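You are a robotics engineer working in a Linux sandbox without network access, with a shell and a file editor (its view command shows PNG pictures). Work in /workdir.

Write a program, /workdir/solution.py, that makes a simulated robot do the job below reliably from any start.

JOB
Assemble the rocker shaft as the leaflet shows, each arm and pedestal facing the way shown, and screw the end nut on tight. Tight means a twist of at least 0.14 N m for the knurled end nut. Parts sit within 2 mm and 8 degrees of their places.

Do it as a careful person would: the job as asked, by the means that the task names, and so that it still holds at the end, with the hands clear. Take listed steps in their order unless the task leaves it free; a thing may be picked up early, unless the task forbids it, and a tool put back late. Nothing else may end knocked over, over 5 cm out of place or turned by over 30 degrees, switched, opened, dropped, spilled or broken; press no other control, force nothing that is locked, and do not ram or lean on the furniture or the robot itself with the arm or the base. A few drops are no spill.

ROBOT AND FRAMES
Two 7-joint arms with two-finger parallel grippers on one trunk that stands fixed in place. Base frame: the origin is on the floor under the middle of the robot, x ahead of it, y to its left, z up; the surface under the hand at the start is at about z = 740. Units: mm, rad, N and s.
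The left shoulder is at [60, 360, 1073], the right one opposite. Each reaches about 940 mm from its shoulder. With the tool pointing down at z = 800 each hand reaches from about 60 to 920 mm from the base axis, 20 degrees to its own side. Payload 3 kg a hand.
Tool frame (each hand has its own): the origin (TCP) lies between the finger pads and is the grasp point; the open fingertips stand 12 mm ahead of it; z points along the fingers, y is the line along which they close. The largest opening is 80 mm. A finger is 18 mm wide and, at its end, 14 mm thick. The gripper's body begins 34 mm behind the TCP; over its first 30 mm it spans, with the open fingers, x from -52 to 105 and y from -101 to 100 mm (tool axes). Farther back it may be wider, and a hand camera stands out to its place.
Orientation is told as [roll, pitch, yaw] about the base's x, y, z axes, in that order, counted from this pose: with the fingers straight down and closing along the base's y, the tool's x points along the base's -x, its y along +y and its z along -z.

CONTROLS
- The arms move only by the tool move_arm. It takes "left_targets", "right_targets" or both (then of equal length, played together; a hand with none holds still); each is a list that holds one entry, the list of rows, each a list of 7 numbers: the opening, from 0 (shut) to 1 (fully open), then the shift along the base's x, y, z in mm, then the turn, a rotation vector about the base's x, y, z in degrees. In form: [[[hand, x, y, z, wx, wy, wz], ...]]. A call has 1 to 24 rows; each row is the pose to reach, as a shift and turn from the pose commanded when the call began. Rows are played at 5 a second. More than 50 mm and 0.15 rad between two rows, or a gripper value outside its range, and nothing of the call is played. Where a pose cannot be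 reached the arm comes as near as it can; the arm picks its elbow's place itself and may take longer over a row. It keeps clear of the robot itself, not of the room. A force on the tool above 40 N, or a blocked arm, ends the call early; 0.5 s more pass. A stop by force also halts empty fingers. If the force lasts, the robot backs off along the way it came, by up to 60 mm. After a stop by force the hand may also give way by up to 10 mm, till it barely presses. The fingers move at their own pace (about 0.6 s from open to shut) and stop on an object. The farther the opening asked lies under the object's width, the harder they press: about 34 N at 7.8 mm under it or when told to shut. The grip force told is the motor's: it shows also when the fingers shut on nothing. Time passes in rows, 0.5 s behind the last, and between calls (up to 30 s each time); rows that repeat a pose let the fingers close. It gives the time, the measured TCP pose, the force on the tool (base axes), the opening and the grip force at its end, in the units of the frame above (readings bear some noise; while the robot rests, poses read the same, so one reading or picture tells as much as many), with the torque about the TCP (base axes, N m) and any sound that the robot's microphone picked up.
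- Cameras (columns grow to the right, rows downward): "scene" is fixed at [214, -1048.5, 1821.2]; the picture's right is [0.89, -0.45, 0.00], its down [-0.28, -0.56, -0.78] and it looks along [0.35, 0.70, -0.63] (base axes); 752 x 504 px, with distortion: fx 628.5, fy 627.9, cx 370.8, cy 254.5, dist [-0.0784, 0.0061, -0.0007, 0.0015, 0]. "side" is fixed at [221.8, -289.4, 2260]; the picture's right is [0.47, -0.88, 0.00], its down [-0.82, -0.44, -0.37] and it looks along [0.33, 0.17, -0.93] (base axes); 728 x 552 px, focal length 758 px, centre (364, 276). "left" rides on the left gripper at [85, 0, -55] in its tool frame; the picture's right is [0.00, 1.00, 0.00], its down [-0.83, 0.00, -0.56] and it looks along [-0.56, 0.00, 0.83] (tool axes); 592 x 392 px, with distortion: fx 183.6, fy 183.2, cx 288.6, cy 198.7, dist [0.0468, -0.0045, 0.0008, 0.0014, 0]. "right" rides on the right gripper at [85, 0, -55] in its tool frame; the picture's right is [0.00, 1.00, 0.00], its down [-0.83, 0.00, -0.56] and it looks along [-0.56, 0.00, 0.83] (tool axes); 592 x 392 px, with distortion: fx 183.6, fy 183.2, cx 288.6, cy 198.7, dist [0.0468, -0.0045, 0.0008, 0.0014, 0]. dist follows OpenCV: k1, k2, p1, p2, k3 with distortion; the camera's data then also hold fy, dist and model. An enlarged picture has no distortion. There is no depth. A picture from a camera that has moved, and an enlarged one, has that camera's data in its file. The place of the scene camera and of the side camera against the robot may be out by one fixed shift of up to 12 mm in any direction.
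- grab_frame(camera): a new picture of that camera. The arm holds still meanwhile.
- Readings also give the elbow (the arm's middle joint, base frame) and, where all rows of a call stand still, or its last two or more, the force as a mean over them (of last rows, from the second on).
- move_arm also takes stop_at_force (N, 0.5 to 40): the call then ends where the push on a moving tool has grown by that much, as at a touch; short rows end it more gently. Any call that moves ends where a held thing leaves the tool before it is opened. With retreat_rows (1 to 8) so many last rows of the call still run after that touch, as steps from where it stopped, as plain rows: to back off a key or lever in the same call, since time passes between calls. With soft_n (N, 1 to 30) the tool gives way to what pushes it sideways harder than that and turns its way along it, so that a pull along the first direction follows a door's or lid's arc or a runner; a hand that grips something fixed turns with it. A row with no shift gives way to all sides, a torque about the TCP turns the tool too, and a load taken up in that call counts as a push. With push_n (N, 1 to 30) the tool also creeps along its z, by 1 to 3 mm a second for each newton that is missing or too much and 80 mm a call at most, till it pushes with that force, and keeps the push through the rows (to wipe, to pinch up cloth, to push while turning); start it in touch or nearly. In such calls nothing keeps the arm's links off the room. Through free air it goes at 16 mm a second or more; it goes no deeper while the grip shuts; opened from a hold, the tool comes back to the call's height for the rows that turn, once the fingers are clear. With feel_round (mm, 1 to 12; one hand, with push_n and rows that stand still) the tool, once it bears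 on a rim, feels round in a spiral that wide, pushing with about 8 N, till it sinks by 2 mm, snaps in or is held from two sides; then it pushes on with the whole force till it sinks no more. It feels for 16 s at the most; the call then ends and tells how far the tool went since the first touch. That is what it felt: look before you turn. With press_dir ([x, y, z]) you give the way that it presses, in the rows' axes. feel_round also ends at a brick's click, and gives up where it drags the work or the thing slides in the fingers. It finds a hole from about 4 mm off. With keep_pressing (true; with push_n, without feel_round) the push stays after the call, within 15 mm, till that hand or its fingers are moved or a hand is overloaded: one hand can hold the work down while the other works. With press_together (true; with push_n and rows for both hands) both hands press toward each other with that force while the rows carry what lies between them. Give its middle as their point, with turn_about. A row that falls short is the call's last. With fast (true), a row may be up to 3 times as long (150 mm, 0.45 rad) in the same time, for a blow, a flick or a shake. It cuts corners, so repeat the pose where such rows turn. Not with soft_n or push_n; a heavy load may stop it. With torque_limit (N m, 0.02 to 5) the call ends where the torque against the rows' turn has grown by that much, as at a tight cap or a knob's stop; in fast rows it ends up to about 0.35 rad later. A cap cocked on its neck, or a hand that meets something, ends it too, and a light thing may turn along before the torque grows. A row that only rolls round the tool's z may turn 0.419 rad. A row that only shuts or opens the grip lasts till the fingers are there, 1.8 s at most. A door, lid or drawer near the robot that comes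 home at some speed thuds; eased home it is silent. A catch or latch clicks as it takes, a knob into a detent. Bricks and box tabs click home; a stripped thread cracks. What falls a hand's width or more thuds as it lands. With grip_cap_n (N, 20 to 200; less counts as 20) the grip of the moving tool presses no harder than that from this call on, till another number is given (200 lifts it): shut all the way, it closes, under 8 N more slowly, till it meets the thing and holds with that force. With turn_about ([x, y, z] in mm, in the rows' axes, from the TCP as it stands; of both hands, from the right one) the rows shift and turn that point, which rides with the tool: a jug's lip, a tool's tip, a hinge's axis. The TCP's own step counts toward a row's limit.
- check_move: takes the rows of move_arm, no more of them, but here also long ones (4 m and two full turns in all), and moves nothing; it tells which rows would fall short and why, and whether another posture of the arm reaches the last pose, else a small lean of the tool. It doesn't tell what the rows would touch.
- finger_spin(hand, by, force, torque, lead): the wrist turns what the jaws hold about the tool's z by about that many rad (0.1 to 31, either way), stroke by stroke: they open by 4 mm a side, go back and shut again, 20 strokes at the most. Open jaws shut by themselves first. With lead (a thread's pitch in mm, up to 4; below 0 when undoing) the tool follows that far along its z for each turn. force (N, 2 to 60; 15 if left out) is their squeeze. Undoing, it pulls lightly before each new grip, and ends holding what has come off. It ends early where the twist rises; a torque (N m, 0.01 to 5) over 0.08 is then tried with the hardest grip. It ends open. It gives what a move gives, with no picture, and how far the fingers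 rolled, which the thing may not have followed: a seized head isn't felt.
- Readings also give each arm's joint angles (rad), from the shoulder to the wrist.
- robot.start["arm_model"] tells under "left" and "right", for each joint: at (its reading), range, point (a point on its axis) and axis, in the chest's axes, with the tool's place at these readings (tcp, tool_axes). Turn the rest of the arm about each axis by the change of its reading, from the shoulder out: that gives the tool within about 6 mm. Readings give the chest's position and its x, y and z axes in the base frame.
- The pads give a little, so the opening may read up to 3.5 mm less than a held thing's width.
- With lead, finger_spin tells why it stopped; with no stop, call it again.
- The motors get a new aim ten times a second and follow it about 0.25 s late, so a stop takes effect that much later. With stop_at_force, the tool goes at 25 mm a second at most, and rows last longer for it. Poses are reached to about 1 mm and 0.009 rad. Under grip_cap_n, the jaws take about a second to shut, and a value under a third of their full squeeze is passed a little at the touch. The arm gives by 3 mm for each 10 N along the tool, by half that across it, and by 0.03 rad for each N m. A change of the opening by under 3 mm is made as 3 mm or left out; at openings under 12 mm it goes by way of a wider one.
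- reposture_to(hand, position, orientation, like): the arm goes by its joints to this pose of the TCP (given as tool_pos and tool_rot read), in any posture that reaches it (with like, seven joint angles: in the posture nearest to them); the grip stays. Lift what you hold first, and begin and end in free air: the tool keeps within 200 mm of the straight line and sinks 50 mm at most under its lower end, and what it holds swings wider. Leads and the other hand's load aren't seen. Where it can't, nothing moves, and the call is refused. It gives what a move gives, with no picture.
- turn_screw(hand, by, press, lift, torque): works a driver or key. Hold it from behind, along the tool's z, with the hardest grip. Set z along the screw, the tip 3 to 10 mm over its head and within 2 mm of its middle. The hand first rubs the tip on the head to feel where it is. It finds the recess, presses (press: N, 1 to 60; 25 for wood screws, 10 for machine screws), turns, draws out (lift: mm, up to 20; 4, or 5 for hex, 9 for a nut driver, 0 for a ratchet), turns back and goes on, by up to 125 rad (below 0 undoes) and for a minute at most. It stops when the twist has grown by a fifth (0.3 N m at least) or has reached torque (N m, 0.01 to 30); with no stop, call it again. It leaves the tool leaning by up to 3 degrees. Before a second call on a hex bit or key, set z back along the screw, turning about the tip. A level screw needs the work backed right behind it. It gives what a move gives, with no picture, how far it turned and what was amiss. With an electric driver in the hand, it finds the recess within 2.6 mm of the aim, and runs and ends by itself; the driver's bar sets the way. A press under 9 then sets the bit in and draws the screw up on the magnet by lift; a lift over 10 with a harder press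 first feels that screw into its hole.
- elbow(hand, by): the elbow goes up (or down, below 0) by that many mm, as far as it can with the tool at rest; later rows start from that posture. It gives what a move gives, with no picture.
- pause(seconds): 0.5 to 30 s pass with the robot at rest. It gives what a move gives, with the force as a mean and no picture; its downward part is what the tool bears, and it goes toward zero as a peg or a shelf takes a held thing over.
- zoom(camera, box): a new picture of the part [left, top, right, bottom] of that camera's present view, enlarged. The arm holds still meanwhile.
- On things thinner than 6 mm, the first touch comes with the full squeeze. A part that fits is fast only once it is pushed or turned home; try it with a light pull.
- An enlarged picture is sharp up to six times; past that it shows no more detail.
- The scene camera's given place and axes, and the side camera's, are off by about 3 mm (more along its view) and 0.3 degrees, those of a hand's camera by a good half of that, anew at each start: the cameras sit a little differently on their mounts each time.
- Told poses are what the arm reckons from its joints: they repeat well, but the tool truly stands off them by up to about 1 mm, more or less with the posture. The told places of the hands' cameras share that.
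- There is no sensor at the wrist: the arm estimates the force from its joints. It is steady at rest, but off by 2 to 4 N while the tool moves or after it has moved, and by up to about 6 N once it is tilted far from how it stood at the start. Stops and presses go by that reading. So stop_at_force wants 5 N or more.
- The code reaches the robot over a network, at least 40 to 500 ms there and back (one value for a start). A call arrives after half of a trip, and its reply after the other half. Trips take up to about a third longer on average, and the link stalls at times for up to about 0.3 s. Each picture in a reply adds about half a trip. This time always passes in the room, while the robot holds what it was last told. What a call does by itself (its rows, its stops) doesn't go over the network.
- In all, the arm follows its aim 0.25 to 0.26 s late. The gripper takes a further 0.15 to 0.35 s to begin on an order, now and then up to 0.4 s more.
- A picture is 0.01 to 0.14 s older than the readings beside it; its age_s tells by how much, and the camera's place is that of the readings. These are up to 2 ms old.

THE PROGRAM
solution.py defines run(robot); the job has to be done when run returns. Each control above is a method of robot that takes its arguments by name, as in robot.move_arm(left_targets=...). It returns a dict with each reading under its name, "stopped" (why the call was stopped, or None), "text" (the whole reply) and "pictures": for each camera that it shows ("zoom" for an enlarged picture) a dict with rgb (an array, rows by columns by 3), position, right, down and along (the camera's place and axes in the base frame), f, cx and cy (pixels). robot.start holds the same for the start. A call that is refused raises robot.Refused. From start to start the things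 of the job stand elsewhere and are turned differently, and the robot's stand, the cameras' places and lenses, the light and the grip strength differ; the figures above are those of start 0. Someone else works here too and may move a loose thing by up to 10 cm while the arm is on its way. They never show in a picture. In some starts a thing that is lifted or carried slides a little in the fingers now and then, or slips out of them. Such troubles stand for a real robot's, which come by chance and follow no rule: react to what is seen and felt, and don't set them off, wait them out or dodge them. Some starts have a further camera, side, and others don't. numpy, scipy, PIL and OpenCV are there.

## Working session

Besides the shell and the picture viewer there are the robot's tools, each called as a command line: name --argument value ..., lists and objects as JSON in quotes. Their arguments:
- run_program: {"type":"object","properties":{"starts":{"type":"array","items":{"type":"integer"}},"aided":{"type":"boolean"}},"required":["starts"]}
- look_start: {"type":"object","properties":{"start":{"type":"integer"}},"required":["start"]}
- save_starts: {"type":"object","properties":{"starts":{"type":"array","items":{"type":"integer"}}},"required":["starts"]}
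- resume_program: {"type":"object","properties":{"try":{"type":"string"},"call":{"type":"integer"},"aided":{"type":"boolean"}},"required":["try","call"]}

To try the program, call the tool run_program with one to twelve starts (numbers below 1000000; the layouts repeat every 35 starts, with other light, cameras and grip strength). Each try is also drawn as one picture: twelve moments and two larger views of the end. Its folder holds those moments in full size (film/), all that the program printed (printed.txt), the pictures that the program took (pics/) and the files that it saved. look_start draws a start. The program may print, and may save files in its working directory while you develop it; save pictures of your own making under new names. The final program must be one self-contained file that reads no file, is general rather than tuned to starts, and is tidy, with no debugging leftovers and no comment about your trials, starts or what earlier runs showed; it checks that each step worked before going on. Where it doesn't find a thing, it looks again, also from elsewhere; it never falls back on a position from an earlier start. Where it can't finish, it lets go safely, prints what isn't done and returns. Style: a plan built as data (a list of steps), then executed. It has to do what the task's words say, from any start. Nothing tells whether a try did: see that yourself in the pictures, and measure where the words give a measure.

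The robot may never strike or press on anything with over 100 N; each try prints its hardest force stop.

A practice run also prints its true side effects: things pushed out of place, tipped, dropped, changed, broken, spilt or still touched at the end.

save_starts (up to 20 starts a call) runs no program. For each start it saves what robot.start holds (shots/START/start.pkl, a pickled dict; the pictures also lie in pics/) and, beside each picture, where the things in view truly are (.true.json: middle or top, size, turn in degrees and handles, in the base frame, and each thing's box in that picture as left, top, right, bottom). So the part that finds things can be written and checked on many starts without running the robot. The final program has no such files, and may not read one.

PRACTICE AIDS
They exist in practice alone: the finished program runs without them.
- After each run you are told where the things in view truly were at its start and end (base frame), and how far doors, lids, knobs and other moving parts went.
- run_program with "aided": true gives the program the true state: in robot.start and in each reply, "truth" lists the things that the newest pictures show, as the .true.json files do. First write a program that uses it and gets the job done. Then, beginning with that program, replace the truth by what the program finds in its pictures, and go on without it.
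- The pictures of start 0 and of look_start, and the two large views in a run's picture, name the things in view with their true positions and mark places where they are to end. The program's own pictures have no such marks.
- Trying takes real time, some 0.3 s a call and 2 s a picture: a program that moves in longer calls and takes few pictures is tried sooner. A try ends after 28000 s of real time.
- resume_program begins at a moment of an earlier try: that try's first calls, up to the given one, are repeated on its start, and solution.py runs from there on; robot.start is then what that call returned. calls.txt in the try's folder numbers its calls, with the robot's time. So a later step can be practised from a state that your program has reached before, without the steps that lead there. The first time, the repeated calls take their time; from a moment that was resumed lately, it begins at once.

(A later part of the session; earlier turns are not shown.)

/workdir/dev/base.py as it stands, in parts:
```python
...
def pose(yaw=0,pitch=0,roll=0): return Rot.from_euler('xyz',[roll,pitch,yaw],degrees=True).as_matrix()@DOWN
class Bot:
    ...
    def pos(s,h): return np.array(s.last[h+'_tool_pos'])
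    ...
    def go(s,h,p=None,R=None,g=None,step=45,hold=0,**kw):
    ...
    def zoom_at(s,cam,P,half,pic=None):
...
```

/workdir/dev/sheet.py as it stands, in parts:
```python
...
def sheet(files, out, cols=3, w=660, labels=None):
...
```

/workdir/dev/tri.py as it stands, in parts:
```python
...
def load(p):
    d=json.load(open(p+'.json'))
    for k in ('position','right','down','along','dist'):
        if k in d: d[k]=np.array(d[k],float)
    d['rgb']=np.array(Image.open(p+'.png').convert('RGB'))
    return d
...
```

```bash
cd /workdir; cat dev/base.py; cat dev/e5.py; cat dev/sheet.py; cat dev/tri.py; cat shots/0/pics/000_scene.true.json | head -c 5000
```

```text
import numpy as np, time, pickle, cv2
from scipy.spatial.transform import Rotation as Rot
DOWN=np.diag([-1.,1,-1])
def rot_of(rpy): return Rot.from_euler('xyz',rpy).as_matrix()@DOWN
def pose(yaw=0,pitch=0,roll=0): return Rot.from_euler('xyz',[roll,pitch,yaw],degrees=True).as_matrix()@DOWN
class Bot:
    def __init__(s,robot):
        s.r=robot; s.last=robot.start; s.grip={'left':1,'right':1}
    def pos(s,h): return np.array(s.last[h+'_tool_pos'])
    def rot(s,h): return rot_of(s.last[h+'_tool_rot'])
    def go(s,h,p=None,R=None,g=None,step=45,hold=0,**kw):
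        p0,R0=s.pos(h),s.rot(h)
        p=p0 if p is None else np.array(p,float); R=R0 if R is None else R
        if g is not None: s.grip[h]=g
        w=Rot.from_matrix(R@R0.T).as_rotvec()
        n=max(1,int(np.ceil(max(np.linalg.norm(p-p0)/step,np.linalg.norm(w)/0.14))))
        k=min(n,24-hold)
        rows=[[s.grip[h],*((p-p0)*(i+1)/n),*np.degrees(w*(i+1)/n)] for i in range(k)]
        rows+= [rows[-1]]*hold
        rows=[[float(x) for x in r] for r in rows]
        t=time.time()
        s.last=s.r.move_arm(**{h+'_targets':[rows]},**kw)
        print('go',h,np.round(p,1),'->',s.pos(h),np.round(np.degrees(s.last[h+'_tool_rot']),1),'F',s.last[h+'_force'],'w',s.last[h+'_gripper_width'],s.last[h+'_grip_force'],s.last['stopped'],list(s.last.get('pictures',{})),'t',s.last['t'],'real %.1f'%(time.time()-t))
        if k<n and not s.last['stopped']: return s.go(h,p,R,None,step,hold,**kw)
        return s.last
    def zoom_at(s,cam,P,half,pic=None):
        pic=pic or s.last['pictures'].get(cam) or s.r.grab_frame(camera=cam)['pictures'][cam]
        u,v=project(pic,np.array([P],float))[0]
        H,W=pic['rgb'].shape[:2]
        hx=half*W/H
        u=np.clip(u,hx,W-hx); v=np.clip(v,half,H-half)
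        t=time.time()
        z=s.r.zoom(camera=cam,box=[int(u-hx),int(v-half),int(u+hx),int(v+half)])['pictures']['zoom']
        print('zoom',cam,'real %.1f'%(time.time()-t))
        return z
def project(pic,P):
    d=np.asarray(P,float)-pic['position']
    x=d@pic['right']/(d@pic['along']); y=d@pic['down']/(d@pic['along'])
    if 'dist' in pic:
        k1,k2,p1,p2,k3=pic['dist']; r2=x*x+y*y; k=1+k1*r2+k2*r2*r2+k3*r2**3
        x,y=x*k+2*p1*x*y+p2*(r2+2*x*x), y*k+p1*(r2+2*y*y)+2*p2*x*y
    return np.stack([pic['f']*x+pic['cx'],pic.get('fy',pic['f'])*y+pic['cy']],-1)
def run(robot):
    b=Bot(robot); out=[]
    def keep(tag,h,r):
        p=dict(list(r['pictures'].values())[0]); out.append((tag,h,p,{k:v for k,v in b.last.items() if k.startswith(h)}))
    for h,s in (('left',1),('right',-1)):
        b.go(h,[520,240*s,1080],pose(0),hold=2)
    for h,s in (('left',1),('right',-1)):
        keep('wide',h,robot.grab_frame(camera=h))
        for v in (0,124):
            for u in (0,194,388):
                keep('tile',h,robot.zoom(camera=h,box=[u,v,u+204,v+135]))
        keep('open',h,robot.zoom(camera=h,box=[165,190,415,355]))
        b.go(h,g=0,hold=6)
        keep('shut',h,robot.zoom(camera=h,box=[238,238,338,304]))
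    pickle.dump(out,open('data.pkl','wb'))
import sys, numpy as np
from PIL import Image, ImageDraw
def sheet(files, out, cols=3, w=660, labels=None):
    ims=[Image.open(f).convert('RGB') if isinstance(f,str) else Image.fromarray(f) for f in files]
    h=max(int(i.height*w/i.width) for i in ims)
    rows=(len(ims)+cols-1)//cols
    S=Image.new('RGB',(cols*w,rows*h))
    for k,i in enumerate(ims):
        j=i.resize((w,int(i.height*w/i.width)),Image.LANCZOS)
        ImageDraw.Draw(j).text((3,3),str(labels[k] if labels else (files[k] if isinstance(files[k],str) else k)),fill=(255,255,0))
        S.paste(j,((k%cols)*w,(k//cols)*h))
    S.save(out)
if __name__=='__main__':
    sheet(sys.argv[4:],sys.argv[1],int(sys.argv[2]),int(sys.argv[3]))
import json,numpy as np,cv2
from PIL import Image
def load(p):
    d=json.load(open(p+'.json'))
    for k in ('position','right','down','along','dist'):
        if k in d: d[k]=np.array(d[k],float)
    d['rgb']=np.array(Image.open(p+'.png').convert('RGB'))
    return d
def ray(c,u,v):
    d=c['right']*(u-c['cx'])/c['f']+c['down']*(v-c['cy'])/c['f']+c['along']
    return d/np.linalg.norm(d)
def tri(obs):
    A=np.zeros((3,3));b=np.zeros(3)
    for c,u,v in obs:
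        d=ray(c,u,v);M=np.eye(3)-np.outer(d,d);A+=M;b+=M@c['position']
    p=np.linalg.solve(A,b)
    res=[np.linalg.norm(np.cross(p-c['position'],ray(c,u,v))) for c,u,v in obs]
    return np.round(p,1),np.round(res,1)
def onz(c,u,v,z):
    d=ray(c,u,v); return c['position']+d*(z-c['position'][2])/d[2]
{"time_s": 0.0, "things": [{"name": "shaft washer", "centre": [834.0, -264.0, 756.0], "size": [28.0, 28.0, 3.0], "yaw": -80.0, "tilt": 0, "foot_top_z": [755.0, 758.0], "box": [455, 339, 468, 349]}, {"name": "red rocker arm", "centre": [630.0, 185.0, 749.0], "size": [80.0, 30.0, 18.0], "yaw": 54.0, "tilt": 0, "foot_top_z": [740.0, 758.0], "box": [298, 253, 306, 271]}, {"name": "shaft pedestal", "centre": [648.0, 74.0, 751.0], "size": [42.0, 44.0, 22.0], "yaw": -56.0, "tilt": 0, "foot_top_z": [740.0, 762.0], "box": [320, 278, 328, 290]}, {"name": "blue rocker arm", "centre": [583.0, 309.0, 749.0], "size": [80.0, 30.0, 18.0], "yaw": 149.0, "tilt": 0, "foot_top_z": [740.0, 758.0], "box": [258, 234, 287, 244]}, {"name": "shaft washer", "centre": [814.0, -203.0, 756.0], "size": [28.0, 28.0, 3.0], "yaw": -69.0, "tilt": 0, "foot_top_z": [755.0, 758.0], "box": [434, 325, 446, 334]}, {"name": "spacer spring", "centre": [710.0, 53.0, 752.0], "size": [23.0, 23.0, 24.0], "yaw": 49.0, "tilt": 0, "foot_top_z": [740.0, 764.0]}, {"name": "shaft washer", "centre": [777.0, -282.0, 756.0], "size": [28.0, 28.0, 3.0], "yaw": -72.0, "tilt": 0, "foot_top_z": [755.0, 758.0], "box": [438, 352, 451, 362]}, {"name": "blue rocker arm", "centre": [821.0, 79.0, 749.0], "size": [80.0, 30.0, 18.0], "yaw": 70.0, "tilt": 0, "foot_top_z": [740.0, 758.0], "box": [379, 251, 390, 273]}, {"name": "shaft pedestal", "centre": [613.0, -93.0, 751.0], "size": [42.0, 44.0, 22.0], "yaw": -67.0, "tilt": 0, "foot_top_z":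 [740.0, 762.0], "box": [334, 316, 356, 337]}, {"name": "red rocker arm", "centre": [536.0, 35.0, 749.0], "size": [80.0, 30.0, 18.0], "yaw": -141.0, "tilt": 0, "foot_top_z": [740.0, 758.0], "box": [279, 293, 303, 317]}, {"name": "shaft washer", "centre": [757.0, -222.0, 756.0], "size": [28.0, 28.0, 3.0], "yaw": -78.0, "tilt": 0, "foot_top_z": [755.0, 758.0], "box": [417, 338, 429, 347]}, {"name": "knurled end nut", "centre": [914.0, -177.0, 749.0], "size": [26.0, 26.0, 18.0], "yaw": 140.0, "tilt": 0, "foot_top_z": [740.0, 758.0], "box": [464, 306, 476, 318]}]}
```

```bash
cd /workdir; cat > dev/t1.py <<'E'
import pickle,sys,numpy as np
sys.path.insert(0,'dev')
from sheet import sheet
d=pickle.load(open('runs/008_start35/data.pkl','rb'))
for t,h,p,r in d[:10]: print(t,h,{k:(np.round(v,2) if k!='rgb' and not isinstance(v,str) else None) for k,v in p.items() if k in('f','cx','cy','along','position')}, p['rgb'].shape, p['rgb'].mean((0,1)))
print(d[1][2].keys()); print(d[0][2].keys())
sheet([x[2]['rgb'] for x in d[:9]],'dev/a.png',3,592,[x[0] for x in d[:9]])
E
python3 dev/t1.py; ls runs/008_start35 runs/008_start35/pics
```

```text
wide left {'position': array([ 435.3,  240.7, 1135. ]), 'along': array([ 0.56, -0.  , -0.83]), 'f': np.float64(183.6), 'cx': np.float64(288.6), 'cy': np.float64(198.7)} (392, 592, 3) [157.00462803 142.87571963 124.40476765]
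tile left {'position': array([ 435.4,  240.7, 1135. ]), 'along': array([ 0.56, -0.  , -0.83]), 'f': np.float64(552.3), 'cx': np.float64(821.2), 'cy': np.float64(571.4)} (393, 592, 3) [154.49610584 127.54029125  97.31685407]
tile left {'position': array([ 435.4,  240.7, 1135. ]), 'along': array([ 0.56, -0.  , -0.83]), 'f': np.float64(542.9), 'cx': np.float64(275.7), 'cy': np.float64(563.9)} (393, 592, 3) [177.78865793 147.83658706 114.72863799]
tile left {'position': array([ 435.4,  240.7, 1135. ]), 'along': array([ 0.56, -0.  , -0.83]), 'f': np.float64(553.3), 'cx': np.float64(-264.2), 'cy': np.float64(569.9)} (393, 592, 3) [128.76459666 137.7452505  126.41276821]
tile left {'position': array([ 435.4,  240.7, 1135. ]), 'along': array([ 0.56, -0.  , -0.83]), 'f': np.float64(540.3), 'cx': np.float64(814.1), 'cy': np.float64(217.1)} (393, 592, 3) [129.50614212 106.29595196  81.27045939]
tile left {'position': array([ 435.4,  240.7, 1135. ]), 'along': array([ 0.56, -0.  , -0.83]), 'f': np.float64(536.3), 'cx': np.float64(275.8), 'cy': np.float64(217.1)} (393, 592, 3) [146.08885651 120.23236882  94.97367788]
tile left {'position': array([ 435.4,  240.7, 1135. ]), 'along': array([ 0.56, -0.  , -0.83]), 'f': np.float64(543.5), 'cx': np.float64(-259.8), 'cy': np.float64(217.2)} (393, 592, 3) [ 94.81972096 110.87212451 107.14652104]
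open left {'position': array([ 435.4,  240.7, 1135. ]), 'along': array([ 0.56, -0.  , -0.83]), 'f': np.float64(443.6), 'cx': np.float64(293.4), 'cy': np.float64(23.4)} (393, 592, 3) [126.07068805 109.31720652  95.3795088 ]
shut left {'position': array([ 435.4,  240.7, 1135. ]), 'along': array([ 0.56, -0.  , -0.83]), 'f': np.float64(1093.8), 'cx': np.float64(299.8), 'cy': np.float64(-229.8)} (393, 592, 3) [123.01980607 109.19650901  97.97539285]
wide right {'position': array([ 434.7, -240.9, 1135.5]), 'along': array([ 0.56, -0.  , -0.83]), 'f': np.float64(183.6), 'cx': np.float64(288.6), 'cy': np.float64(198.7)} (392, 592, 3) [167.79778854 141.97818274 111.39265892]
dict_keys(['position', 'right', 'down', 'along', 'f', 'cx', 'cy', 'age_s', 'rgb'])
dict_keys(['position', 'right', 'down', 'along', 'f', 'cx', 'cy', 'fy', 'dist', 'model', 'age_s', 'rgb'])
runs/008_start35:
calls.txt
data.pkl
film
film.png
pics
printed.txt
solution.py

runs/008_start35/pics:
000_left.json
000_left.png
000_right.json
000_right.png
000_scene.json
000_scene.png
000_side.json
000_side.png
003_left.json
003_left.png
004_zoom.json
004_zoom.png
005_zoom.json
005_zoom.png
007_zoom.json
007_zoom.png
008_zoom.json
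008_zoom.png
009_zoom.json
009_zoom.png
010_zoom.json
010_zoom.png
011_zoom.json
011_zoom.png
014_zoom.json
014_zoom.png
015_right.json
015_right.png
016_zoom.json
016_zoom.png
017_zoom.json
017_zoom.png
018_zoom.json
018_zoom.png
019_zoom.json
019_zoom.png
020_zoom.json
020_zoom.png
021_zoom.json
021_zoom.png
023_zoom.json
023_zoom.png
025_zoom.json
025_zoom.png
```

View /workdir/dev/a.png

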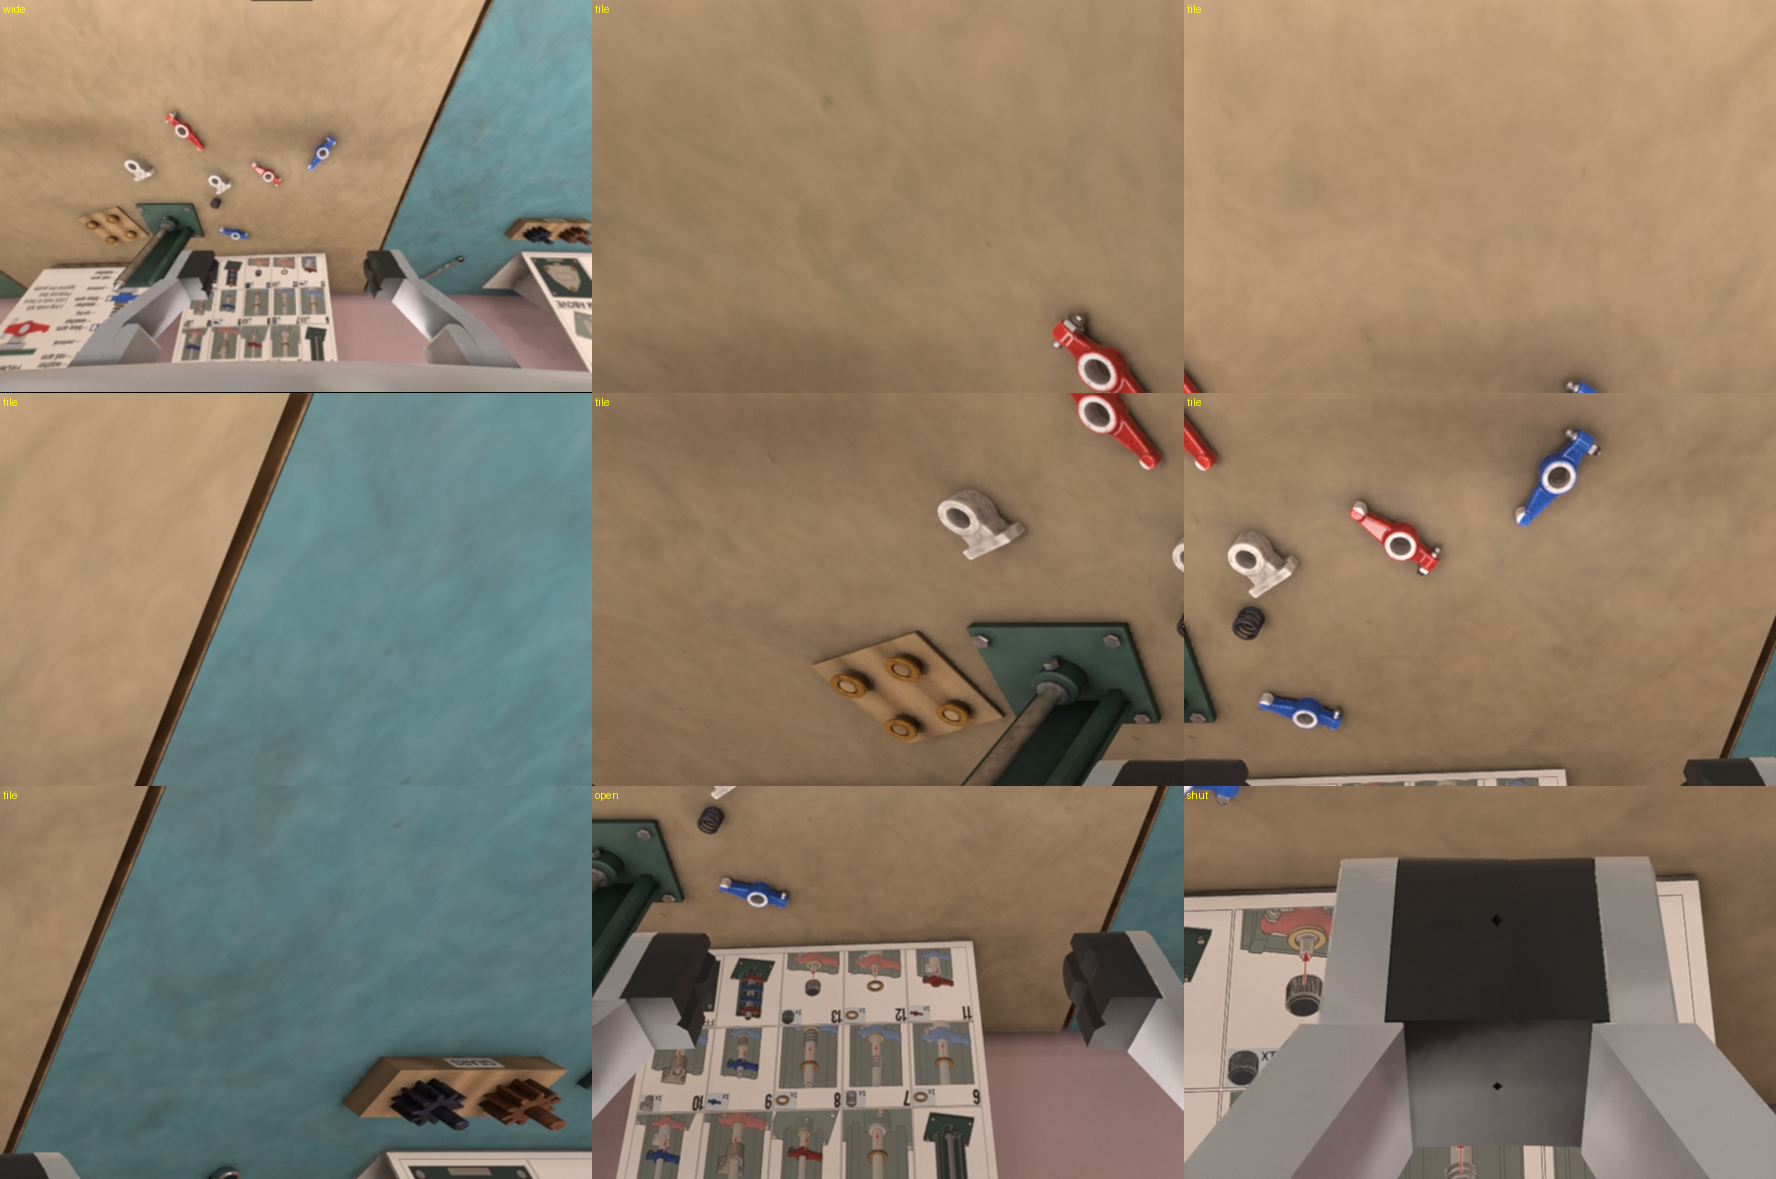

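```bash
cd /workdir; cat > dev/t1.py <<'E'
import pickle,sys,numpy as np
sys.path.insert(0,'dev')
from sheet import sheet
ims=[];lab=[]
for s in range(35,47):
    d=pickle.load(open(f'runs/008_start{s}/data.pkl','rb'))
    for x in d:
        if x[0]=='wide' and x[1]==('left' if s%2 else 'right'): ims.append(x[2]['rgb']); lab.append(f'{s} {x[1]}')
sheet(ims,'dev/a.png',3,592,lab)
E
python3 dev/t1.py
```

```text
(no output)
```

View /workdir/dev/a.png

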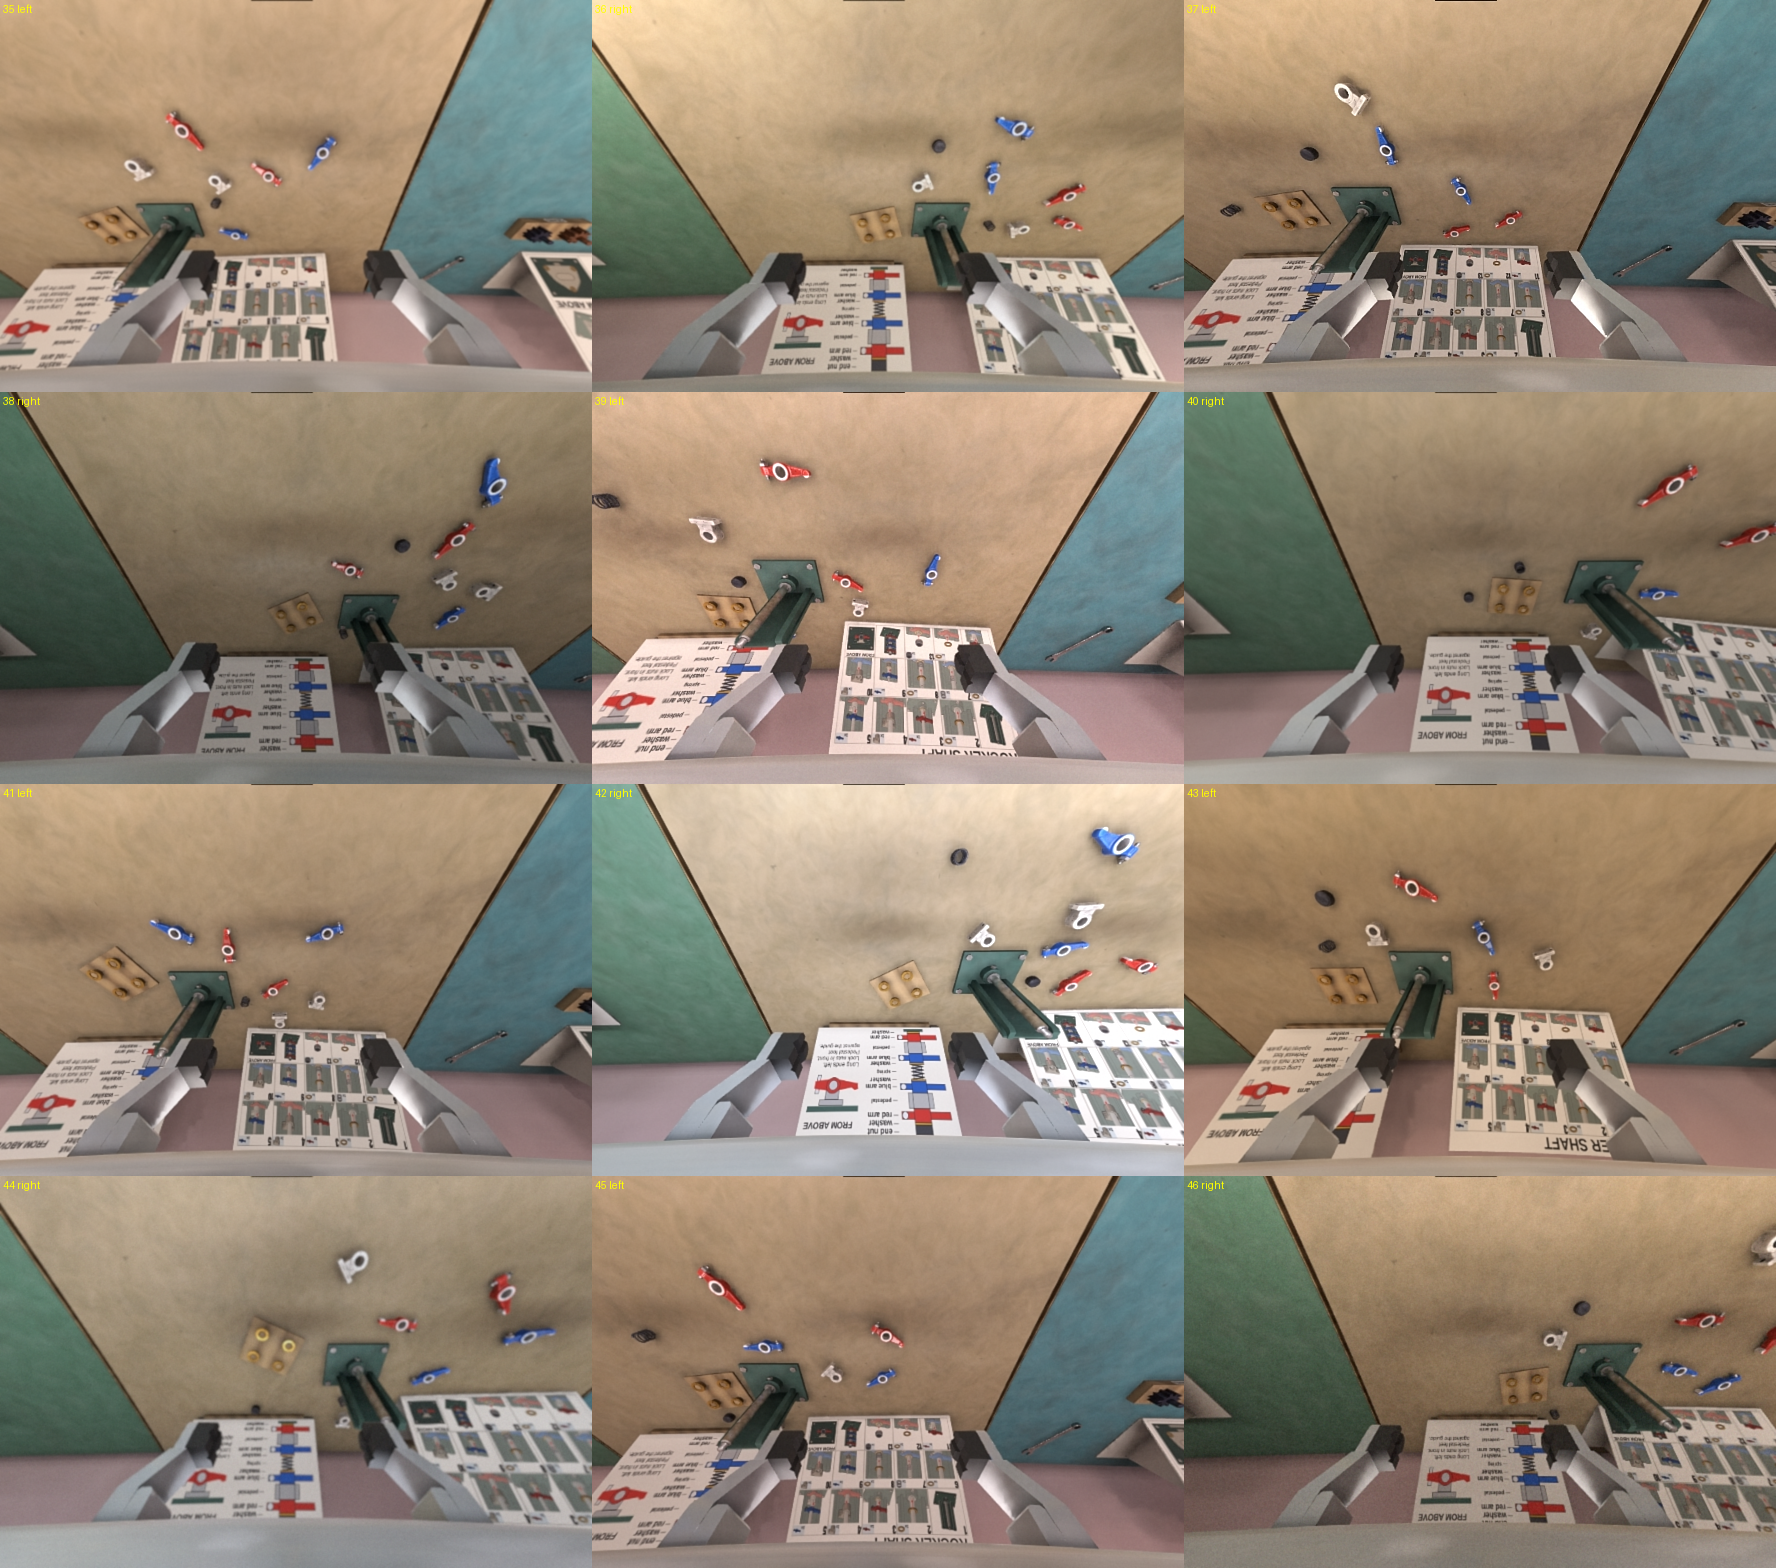

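```bash
cd /workdir; cat > dev/truth.py <<'E'
import json,glob,numpy as np
def things(l):
    out={}
    for f in sorted(glob.glob(f'/workdir/shots/{l%35}/pics/*.true.json')):
        for t in json.load(open(f))['things']:
            out[(t['name'],tuple(t['centre']))]=t
    return list(out.values())
KIND={'shaft washer':'washer','red rocker arm':'red arm','blue rocker arm':'blue arm','shaft pedestal':'pedestal','spacer spring':'spring','knurled end nut':'nut'}
if __name__=='__main__':
    for l in (7,12,15,17,18,22,26,28,34):
        print(l,' '.join(f"{KIND.get(t['name'],t['name'])[:3]}({t['centre'][0]:.0f},{t['centre'][1]:.0f},{t['yaw']:.0f})" for t in things(l)))
E
python3 dev/truth.py; grep -n "truth" -r runs/006_start0/solution.py | head; sed -n '/^def run/,$p' runs/006_start0/solution.py
```

```text
7 was(759,-201,-69) red(653,335,75) ped(580,-21,145) blu(607,158,-73) was(727,-145,-58) spr(439,-106,-122) was(706,-231,-61) blu(431,134,69) ped(541,149,92) red(700,222,-27) was(675,-175,-67) nut(696,135,43)
12 was(704,-129,-103) red(587,482,-62) ped(776,112,113) blu(704,286,-77) was(709,-66,-92) spr(578,-17,49) was(644,-124,-95) blu(564,284,122) ped(516,71,92) red(761,387,-113) was(649,-60,-101) nut(567,-121,154) was(676,-95,-95)
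15 was(791,-251,-80) red(483,213,46) ped(700,153,73) blu(633,282,-124) was(770,-191,-69) spr(649,-262,104) was(734,-270,-72) blu(485,-57,-57) ped(569,-134,-25) red(615,55,-154) was(713,-210,-78) nut(465,-171,-137)
17 was(700,-271,-103) red(505,270,-169) ped(726,255,20) blu(675,349,174) was(706,-207,-92) spr(680,-140,91) was(640,-266,-95) blu(779,-157,-102) ped(573,-114,-77) red(543,131,35) was(646,-202,-101) nut(402,-207,125) was(673,-236,-95)
18 was(742,-162,-97) red(633,155,-46) ped(662,336,99) blu(519,103,-148) was(741,-98,-86) spr(677,-327,-130) was(682,-164,-89) blu(526,-68,-89) ped(438,239,54) red(637,255,146) was(681,-100,-95) nut(808,-123,107) was(712,-131,-89) lea(854,266,-81)
22 was(829,-136,-72) red(501,312,102) ped(797,246,-160) blu(586,350,121) was(801,-78,-61) spr(711,-262,-179) was(775,-162,-64) blu(459,131,-152) ped(667,-60,78) red(694,287,39) was(747,-105,-70) nut(562,-91,-29)
26 was(760,-293,-108) red(593,43,74) ped(734,234,-64) blu(600,263,93) was(771,-230,-97) spr(613,-285,142) was(701,-283,-100) blu(534,-153,175) ped(517,-41,-73) red(431,-10,-168) was(712,-220,-106) nut(785,-25,113) lea(884,247,-91)
28 was(703,-294,-117) red(632,80,-154) ped(460,-49,-131) blu(466,179,37) was(724,-234,-106) spr(509,-137,91) was(647,-275,-109) blu(620,295,170) ped(544,-76,-104) red(736,228,-126) was(668,-214,-115) nut(441,-245,126) was(685,-254,-109)
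34 was(806,-188,-109) red(600,97,-179) ped(510,309,-72) blu(485,153,137) was(818,-125,-98) spr(577,-96,-48) was(747,-176,-101) blu(655,194,5) ped(576,-15,-179) red(764,205,-54) was(760,-113,-107) nut(651,-192,-56)
def run(robot):
    b=Bot(robot); S=robot.start['pictures']
    b.go('left',[500,450,1150],pose(0))
    sh=np.array([770,-80.])
    def one(xy,z,yaw,w,yaw2,zrel):
        h='right'
        b.go(h,[*xy,980],pose(yaw),g=(w+16)/80)
        b.go(h,[*xy,z+25],pose(yaw),hold=1)
        b.go(h,[*xy,z],pose(yaw),hold=1,stop_at_force=10)
        b.go(h,g=0,hold=3)
        b.go(h,[*xy,z+30],pose(yaw),step=15)
        b.zoom_at(h,b.pos(h),50)
        b.go(h,[*xy,965],pose(yaw))
        b.go(h,[*sh,965],pose(yaw2),hold=1)
        b.go(h,[*sh,955],pose(yaw2),hold=2)
        b.zoom_at(h,b.pos(h),60)
        b.go(h,[*sh,zrel],pose(yaw2),hold=1,step=4,stop_at_force=10)
        print(b.last['text'][:200])
        b.zoom_at(h,b.pos(h),60)
        b.go(h,g=(w+4)/80,hold=4)
        print([l for l in b.last['text'].split('\n') if not l.startswith(('left','right','chest'))])
        b.go(h,[*sh,975],pose(yaw2),hold=1)
        b.zoom_at('side',[*sh,830],50,S['side'])
        b.go(h,[700,-80,975],pose(0),hold=1)
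        b.zoom_at(h,[*sh,800],50)
    one(np.array([757,-222.]),762,0,28,0,915)
    one(hub((536,35),-141,(6.3,2.2)),757,39,26,90,926)
    one(hub((613,-93),-67,(0,-8)),760,-67+90,28,0,915)
```

```bash
cd /workdir; cat > dev/e6.py <<'E'
def wrap(a): return (a+180)%360-180
def hub(c,yaw,o):
    a=np.radians(yaw); return np.array(c[:2])+[o[0]*np.cos(a)-o[1]*np.sin(a),o[0]*np.sin(a)+o[1]*np.cos(a)]
def extra(r): return [l for l in r['text'].split('\n') if not l.startswith(('left','right','chest','t:'))]
def run(robot):
    b=Bot(robot); S=robot.start['pictures']
    sh=np.array([670,-80.])
    park={'left':[400,520,1100],'right':[400,-520,1100]}
    for h in park: b.go(h,park[h],pose(0))
    used=[]
    def things():
        return robot.grab_frame(camera='scene')['truth']
    cur=['right']
    def one(name,z,w,zrel,off=(0,0),dy=None,nut=False):
        T=things()
        T=T['things'] if isinstance(T,dict) else T
        c=[t for t in T if t['name']==name and np.hypot(*(np.array(t['centre'][:2])-sh))>40][0]
        xy=hub(c['centre'],c['yaw'],off)
        h='left' if xy[1]>60 else 'right'
        if h!=cur[0]: b.go(cur[0],park[cur[0]],pose(0))
        cur[0]=h
        if dy is None: yaw=yaw2=0
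        else:
            opts=[(wrap(c['yaw']+dy+k),wrap(-90+dy+k)) for k in (0,180)]
            mid=-40 if h=='left' else 40
            yaw,yaw2=min(opts,key=lambda o:max(abs(o[0]),abs(o[1]))+.1*abs(o[0]))
            if abs(yaw2)>170: yaw,yaw2=opts[0] if abs(opts[0][1])<10 else opts[1]
        print('==',name,h,xy,yaw,yaw2)
        b.go(h,[*xy,980],pose(yaw/2),g=(w+16)/80)
        b.go(h,[*xy,z+25],pose(yaw),hold=1)
        b.go(h,[*xy,z],pose(yaw),hold=1,stop_at_force=10)
        b.go(h,g=0,hold=3)
        b.go(h,[*xy,z+30],pose(yaw),step=15)
        if b.last['stopped']: print(extra(b.last)); return
        b.go(h,[*xy,975],pose(yaw/2))
        b.go(h,[*sh,975],pose(yaw2),hold=1)
        b.go(h,[*sh,z-740+945],pose(yaw2),hold=2)
        b.zoom_at(h,b.pos(h),60)
        b.go(h,[*sh,zrel],pose(yaw2),hold=1,step=4,stop_at_force=10)
        b.zoom_at(h,b.pos(h),60)
        if nut:
            for i in range(4):
                r=robot.finger_spin(hand=h,by=25,force=15,torque=0.2,lead=1.5); b.last=r; print(r['text'])
                b.zoom_at(h,b.pos(h),60)
                if r['stopped']: break
            b.grip[h]=0.5
        else:
            b.go(h,g=(w+3)/80,hold=4)
        print(extra(b.last))
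        b.go(h,[*sh,985],pose(yaw2),hold=1)
        b.zoom_at('scene',[*sh,850],50,S['scene'])
    W=lambda:one('shaft washer',762,28,924)
    A=lambda n:one(n+' rocker arm',757,26,928,(6.3,2.2),0)
    P=lambda:one('shaft pedestal',760,28,930,(0,-8),90)
    W();A('red');P();A('blue');W();one('spacer spring',762,23,934);W();A('blue');P();A('red');one('shaft washer',762,28,931)
    one('knurled end nut',758,26,948,nut=True)
    b.go(cur[0],[560,-80,975],pose(0),hold=1)
    b.zoom_at(cur[0],[*sh,850],70)
E
cat dev/base.py dev/e6.py > solution.py
```

```text
(no output)
```

run_program --starts '[28]' --aided true

```text
start 28: the program ran to its end; ended at 454 s after 203 calls; force stops 0; side effects: none; picture: runs/009_start28/film.png
truly, at the start (base frame, mm): shaft washer middle [703.0, -294.0, 756.0], turned -117.0 degrees; red rocker arm middle [632.0, 80.0, 749.0], turned -154.0 degrees; shaft pedestal middle [460.0, -49.0, 751.0], turned -131.0 degrees; blue rocker arm middle [466.0, 179.0, 749.0], turned 37.0 degrees; shaft washer middle [724.0, -234.0, 756.0], turned -106.0 degrees; spacer spring middle [509.0, -137.0, 752.0], turned 91.0 degrees; shaft washer middle [647.0, -275.0, 756.0], turned -109.0 degrees; blue rocker arm middle [620.0, 295.0, 749.0], turned 170.0 degrees; shaft pedestal middle [544.0, -76.0, 751.0], turned -104.0 degrees; red rocker arm middle [736.0, 228.0, 749.0], turned -126.0 degrees; shaft washer middle [668.0, -214.0, 756.0], turned -115.0 degrees; knurled end nut middle [441.0, -245.0, 749.0], turned 126.0 degrees; washer rack middle [685.0, -254.0, 749.0], turned -109.0 degrees
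truly, at the end (base frame, mm): shaft washer middle [670.0, -80.0, 775.0], turned -117.0 degrees; red rocker arm middle [668.0, -74.0, 850.0], turned -89.0 degrees; shaft pedestal middle [678.0, -80.0, 830.0], turned -88.0 degrees; blue rocker arm middle [668.0, -74.0, 786.0], turned -89.0 degrees; shaft washer middle [670.0, -80.0, 796.0], turned -101.0 degrees; spacer spring middle [441.0, -162.0, 752.0], turned 91.0 degrees; shaft washer middle [670.0, -80.0, 799.0], turned -103.0 degrees; blue rocker arm middle [667.0, -74.0, 810.0], turned -85.0 degrees; shaft pedestal middle [544.0, -76.0, 751.0], turned -104.0 degrees; red rocker arm middle [736.0, 228.0, 749.0], turned -126.0 degrees; shaft washer middle [670.0, -80.0, 860.0], turned -121.0 degrees; knurled end nut middle [670.0, -80.0, 936.0], turned 134.0 degrees; washer rack middle [686.0, -255.0, 749.0], turned -109.0 degrees
7]
right_mean force: [-0.75, -0.67, -0.71]
right_wrist_torque: [0.14, -0.15, 0.0]
right_gripper_width: 39.2
right_grip_force: 0.1
right_joint angles: [0.52, 0.504, -0.101, 1.682, 0.049, 0.97, 1.803]
right_elbow: [259.0, -256.2, 1310.0]
chest position: [0.0, -0.0, 1073.1]
chest axes: [[1.0, 0.0, 0.0], [0.0, 1.0, 0.0], [0.0, 0.0, 1.0]]
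fingers rolled: 17.104
strokes: 6
zoom right real 0.6
t: 410.5
left_tool_pos: [399.6, 520.1, 1100.2]
left_tool_rot: [0.0, 0.0, -0.002]
left_force: [1.3, 0.5, 0.0]
left_mean force: [1.32, 0.54, -0.07]
left_wrist_torque: [0.06, 0.07, -0.14]
left_gripper_width: 28.9
left_grip_force: 0.1
left_joint angles: [0.728, -1.014, -0.908, 2.478, -0.738, 1.477, 0.218]
left_elbow: [-77.0, 568.9, 1283.0]
right_tool_pos: [669.9, -79.8, 945.1]
right_tool_rot: [-0.012, -0.012, -1.402]
right_force: [-1.2, 0.3, 0.4]
right_mean force: [-1.13, 0.14, 0.31]
right_wrist_torque: [0.14, -0.23, 0.07]
right_gripper_width: 39.2
right_grip_force: 0.0
right_joint angles: [0.546, 0.511, -0.133, 1.681, 0.068, 0.969, 1.794]
right_elbow: [258.9, -252.1, 1308.1]
chest position: [0.0, -0.0, 1073.1]
chest axes: [[1.0, 0.0, 0.0], [0.0, 1.0, 0.0], [0.0, 0.0, 1.0]]
fingers rolled: 15.708
strokes: 6
zoom right real 0.5
t: 448.6
left_tool_pos: [399.6, 520.1, 1100.2]
left_tool_rot: [0.0, 0.0, -0.002]
left_force: [0.1, 0.0, -1.6]
left_mean force: [0.16, 0.01, -1.62]
left_wrist_torque: [0.03, -0.08, -0.07]
left_gripper_width: 28.9
left_grip_force: 0.0
left_joint angles: [0.726, -1.014, -0.908, 2.48, -0.737, 1.475, 0.216]
left_elbow: [-77.0, 568.9, 1283.0]
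right_tool_pos: [669.8, -79.7, 945.0]
right_tool_rot: [0.004, 0.011, 0.951]
right_force: [-1.4, 0.6, 1.0]
right_mean force: [-1.32, 0.43, 1.12]
right_wrist_torque: [-0.06, -0.21, 0.08]
right_gripper_width: 39.2
right_grip_force: 0.0
right_joint angles: [0.22, 0.518, 0.246, 1.686, -0.15, 0.967, -0.431]
right_elbow: [276.1, -291.1, 1308.2]
chest position: [0.0, -0.0, 1073.1]
chest axes: [[1.0, 0.0, 0.0], [0.0, 1.0, 0.0], [0.0, 0.0, 1.0]]
fingers rolled: 4.73
strokes: 4
stopped: the twist at the wrist rose to the torque asked for
zoom right real 0.5
['fingers rolled: 4.73', 'strokes: 4', 'stopped: the twist at the wrist rose to the torque asked for']
go right [670. -80. 985.] -> [670.1 -80.3 985. ] [0.2 0.  0.4] F [-1.8, -0.2, 1.6] w 39.2 0.0 None [] t 451.5 real 1.1
zoom scene real 0.7
go right [560. -80. 975.] -> [559.9 -80.4 974.7] [-0.3 -0.1 -0.1] F [-1.0, 0.1, 1.2] w 39.2 0.0 None [] t 453.2 real 0.8
zoom right real 0.6
```

```bash
cd /workdir; grep -v -E "^(left_|right_|chest|zoom)" runs/009_start28/printed.txt | cut -c1-150 | awk '/^==/{print; n=0} !/^==/{ if ($0 ~ /None/ && $0 !~ /\[670\. -80\. 9[0-4]/ ) next; print}' | head -90
```

```text
== shaft washer right [ 703. -294.] 0 0
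go right [670. -80. 924.] -> [669.8 -80.1 923.9] [0. 0. 0.] F [-0.4, -0.9, 0.3] w 26.6 43.5 None [] t 24.6 real 4.2
['heard: thud']
== red rocker arm left [627.30201403  75.26091487] 26.0 90
go left [627.3  75.3 787. ] -> [627.5  74.9 787.3] [ 0.2  0.3 25.8] F [-1.2, -1.6, 2.2] w 0.0 33.6 stopped in row 2 (left hand): the held thing left t
['stopped in row 2 (left hand): the held thing left the tool; the commanded pose is now the measured one']
== shaft pedestal right [453.96232336 -43.75152777] -41.0 0
go right [454.  -43.8 790. ] -> [454.5 -44.8 790.3] [ -0.1   0.2 -40.6] F [-0.5, -0.8, -0.7] w 0.0 33.4 stopped in row 3 (right hand): the held thing 
['stopped in row 3 (right hand): the held thing left the tool; the commanded pose is now the measured one']
== blue rocker arm left [469.70741066 184.54843277] 37.0 -90
go left [670. -80. 928.] -> [669.7 -80.8 927.5] [  0.1   0.2 -90.2] F [-2.2, -0.1, -0.1] w 25.2 43.1 None [] t 82.2 real 2.4
['heard: thud']
== shaft washer right [ 724. -234.] 0 0
go right [670. -80. 924.] -> [670.3 -80.  923.9] [ 0.1  0.2 -0.2] F [-0.5, -1.0, 0.2] w 26.3 43.1 None [] t 107.9 real 4.3
['heard: thud']
== spacer spring right [ 509. -137.] 0 0
go right [670. -80. 934.] -> [669.8 -79.8 952.4] [0.2 0.2 0. ] F [-1.4, -0.4, 0.1] w 0.0 31.0 stopped in row 7 (right hand): the force on the tool cha
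[]
== shaft washer right [ 647. -275.] 0 0
go right [670. -80. 924.] -> [669.6 -80.1 923.8] [ 0.2 -0.2  0. ] F [0.2, -1.2, -0.8] w 26.6 42.9 None [] t 150.7 real 4.0
['heard: thud']
== blue rocker arm left [613.41368517 293.92740646] -10.0 90
go left [670. -80. 928.] -> [670.1 -79.7 927.5] [ 0.   0.  90.1] F [-0.1, 0.4, 0.2] w 24.8 43.2 None [] t 178.8 real 3.5
['heard: thud']
== shaft pedestal right [458.44273304 -46.2452816 ] -46.0 0
go right [670. -80. 930.] -> [670.2 -79.7 930.1] [-0.1  0.2  0.1] F [-1.4, -1.3, -0.6] w 27.4 43.1 None [] t 206.8 real 3.0
['heard: thud']
== red rocker arm left [620.75948291  83.86877976] 19.0 90
go left [670. -80. 928.] -> [670.2 -80.2 927.8] [-0.1 -0.1 90. ] F [0.4, -1.3, 0.3] w 24.8 43.1 None [] t 232.9 real 2.8
[]
== shaft washer right [ 668. -214.] 0 0
go right [ 668. -214.  762.] -> [ 668.7 -214.9  768.5] [1.3 0.1 0.3] F [-2.0, -1.3, -0.1] w 44.4 0.1 stopped in row 2 (right hand): the force on the t
go right [670. -80. 931.] -> [670.6 -80.  931.1] [0.  0.1 0.2] F [-1.1, -0.8, 1.6] w 26.3 42.7 None [] t 259.7 real 3.6
[]
== knurled end nut right [ 441. -245.] 0 0
go right [670. -80. 948.] -> [670.2 -79.9 952.7] [-0.1 -0.2 -0.2] F [-1.8, 0.8, 1.5] w 25.2 42.5 stopped in row 5 (right hand): the force on the tool 
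t: 344.7
fingers rolled: 17.104
strokes: 6
t: 410.5
fingers rolled: 15.708
strokes: 6
t: 448.6
fingers rolled: 4.73
strokes: 4
stopped: the twist at the wrist rose to the torque asked for
['fingers rolled: 4.73', 'strokes: 4', 'stopped: the twist at the wrist rose to the torque asked for']
```

View /workdir/runs/009_start28/film.png

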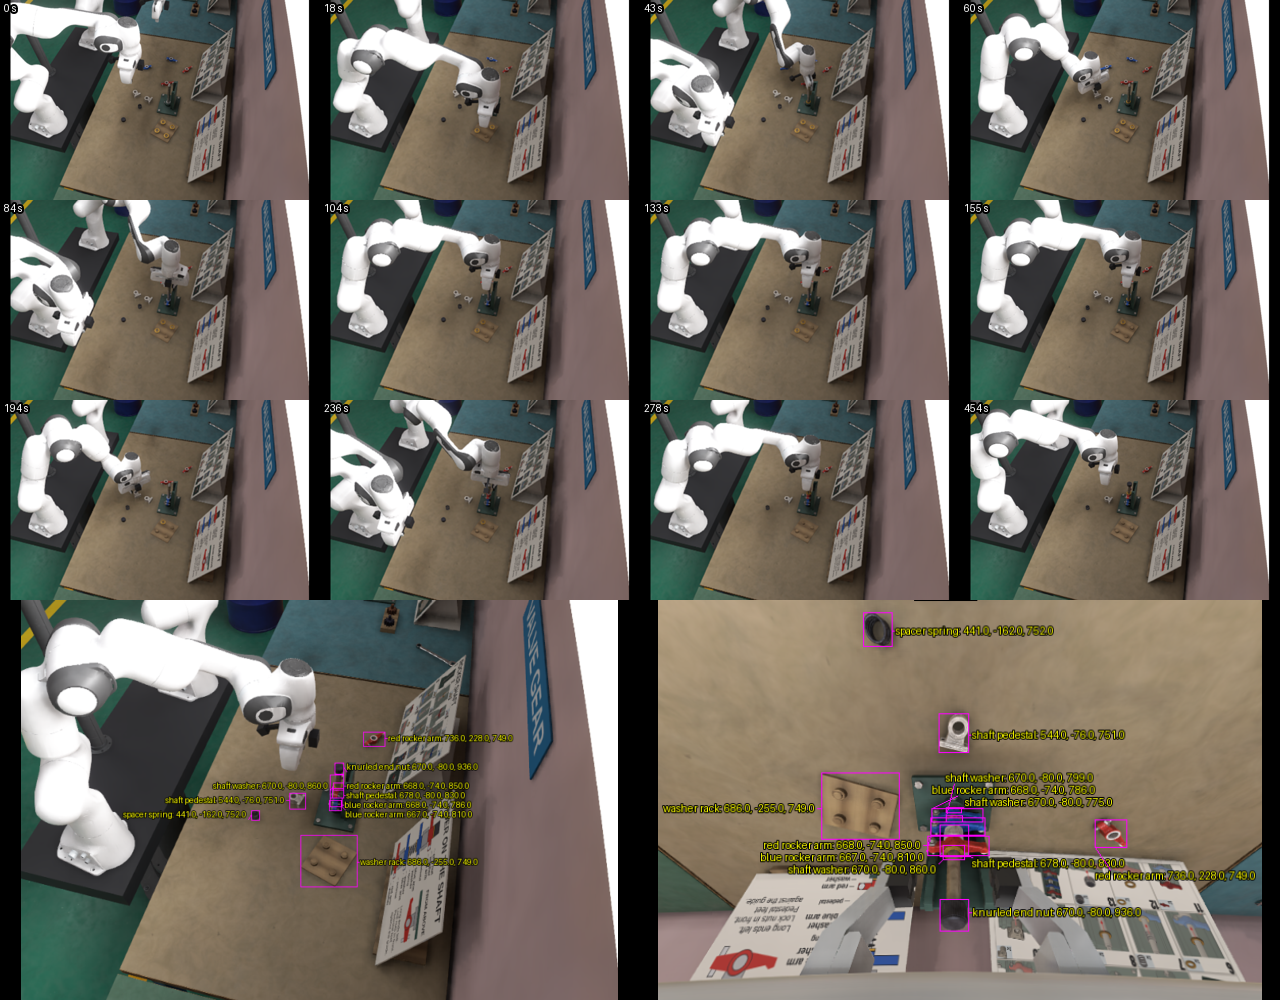

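```bash
cd /workdir; cat > dev/t1.py <<'E'
import pickle,sys,numpy as np,cv2
sys.path.insert(0,'dev')
from sheet import sheet
def mosaic(tiles):
    f=np.mean([t['f'] for t in tiles])
    lo=np.min([[-t['cx']/t['f'],-t['cy']/t['f']] for t in tiles],0)*f
    hi=np.max([[(t['rgb'].shape[1]-t['cx'])/t['f'],(t['rgb'].shape[0]-t['cy'])/t['f']] for t in tiles],0)*f
    W,H=(hi-lo).astype(int); im=np.zeros((H,W,3),np.uint8)
    for t in tiles:
        s=f/t['f']; M=np.array([[s,0,-lo[0]-s*t['cx']],[0,s,-lo[1]-s*t['cy']]])
        cv2.warpAffine(t['rgb'],M,(W,H),im,borderMode=cv2.BORDER_TRANSPARENT)
    return im
ims=[]
for s,h in ((38,'right'),(42,'right'),(44,'left')):
    d=pickle.load(open(f'runs/008_start{s}/data.pkl','rb'))
    im=mosaic([x[2] for x in d if x[0]=='tile' and x[1]==h])[250:,200:1400]
    L=np.log(cv2.GaussianBlur(im.astype(np.float32),(0,0),1.2)+6)
    L-=np.median(L[:200,400:800].reshape(-1,3),0)
    a=L[...,0]-L[...,1]; b=L[...,2]-L[...,1]
    v=np.dstack([a*300+128,L[...,1]*100+128,b*300+128]).clip(0,255).astype(np.uint8)
    ims+=[im,v]
sheet(ims,'dev/a.png',2,950)
E
python3 dev/t1.py
```

```text
(no output)
```

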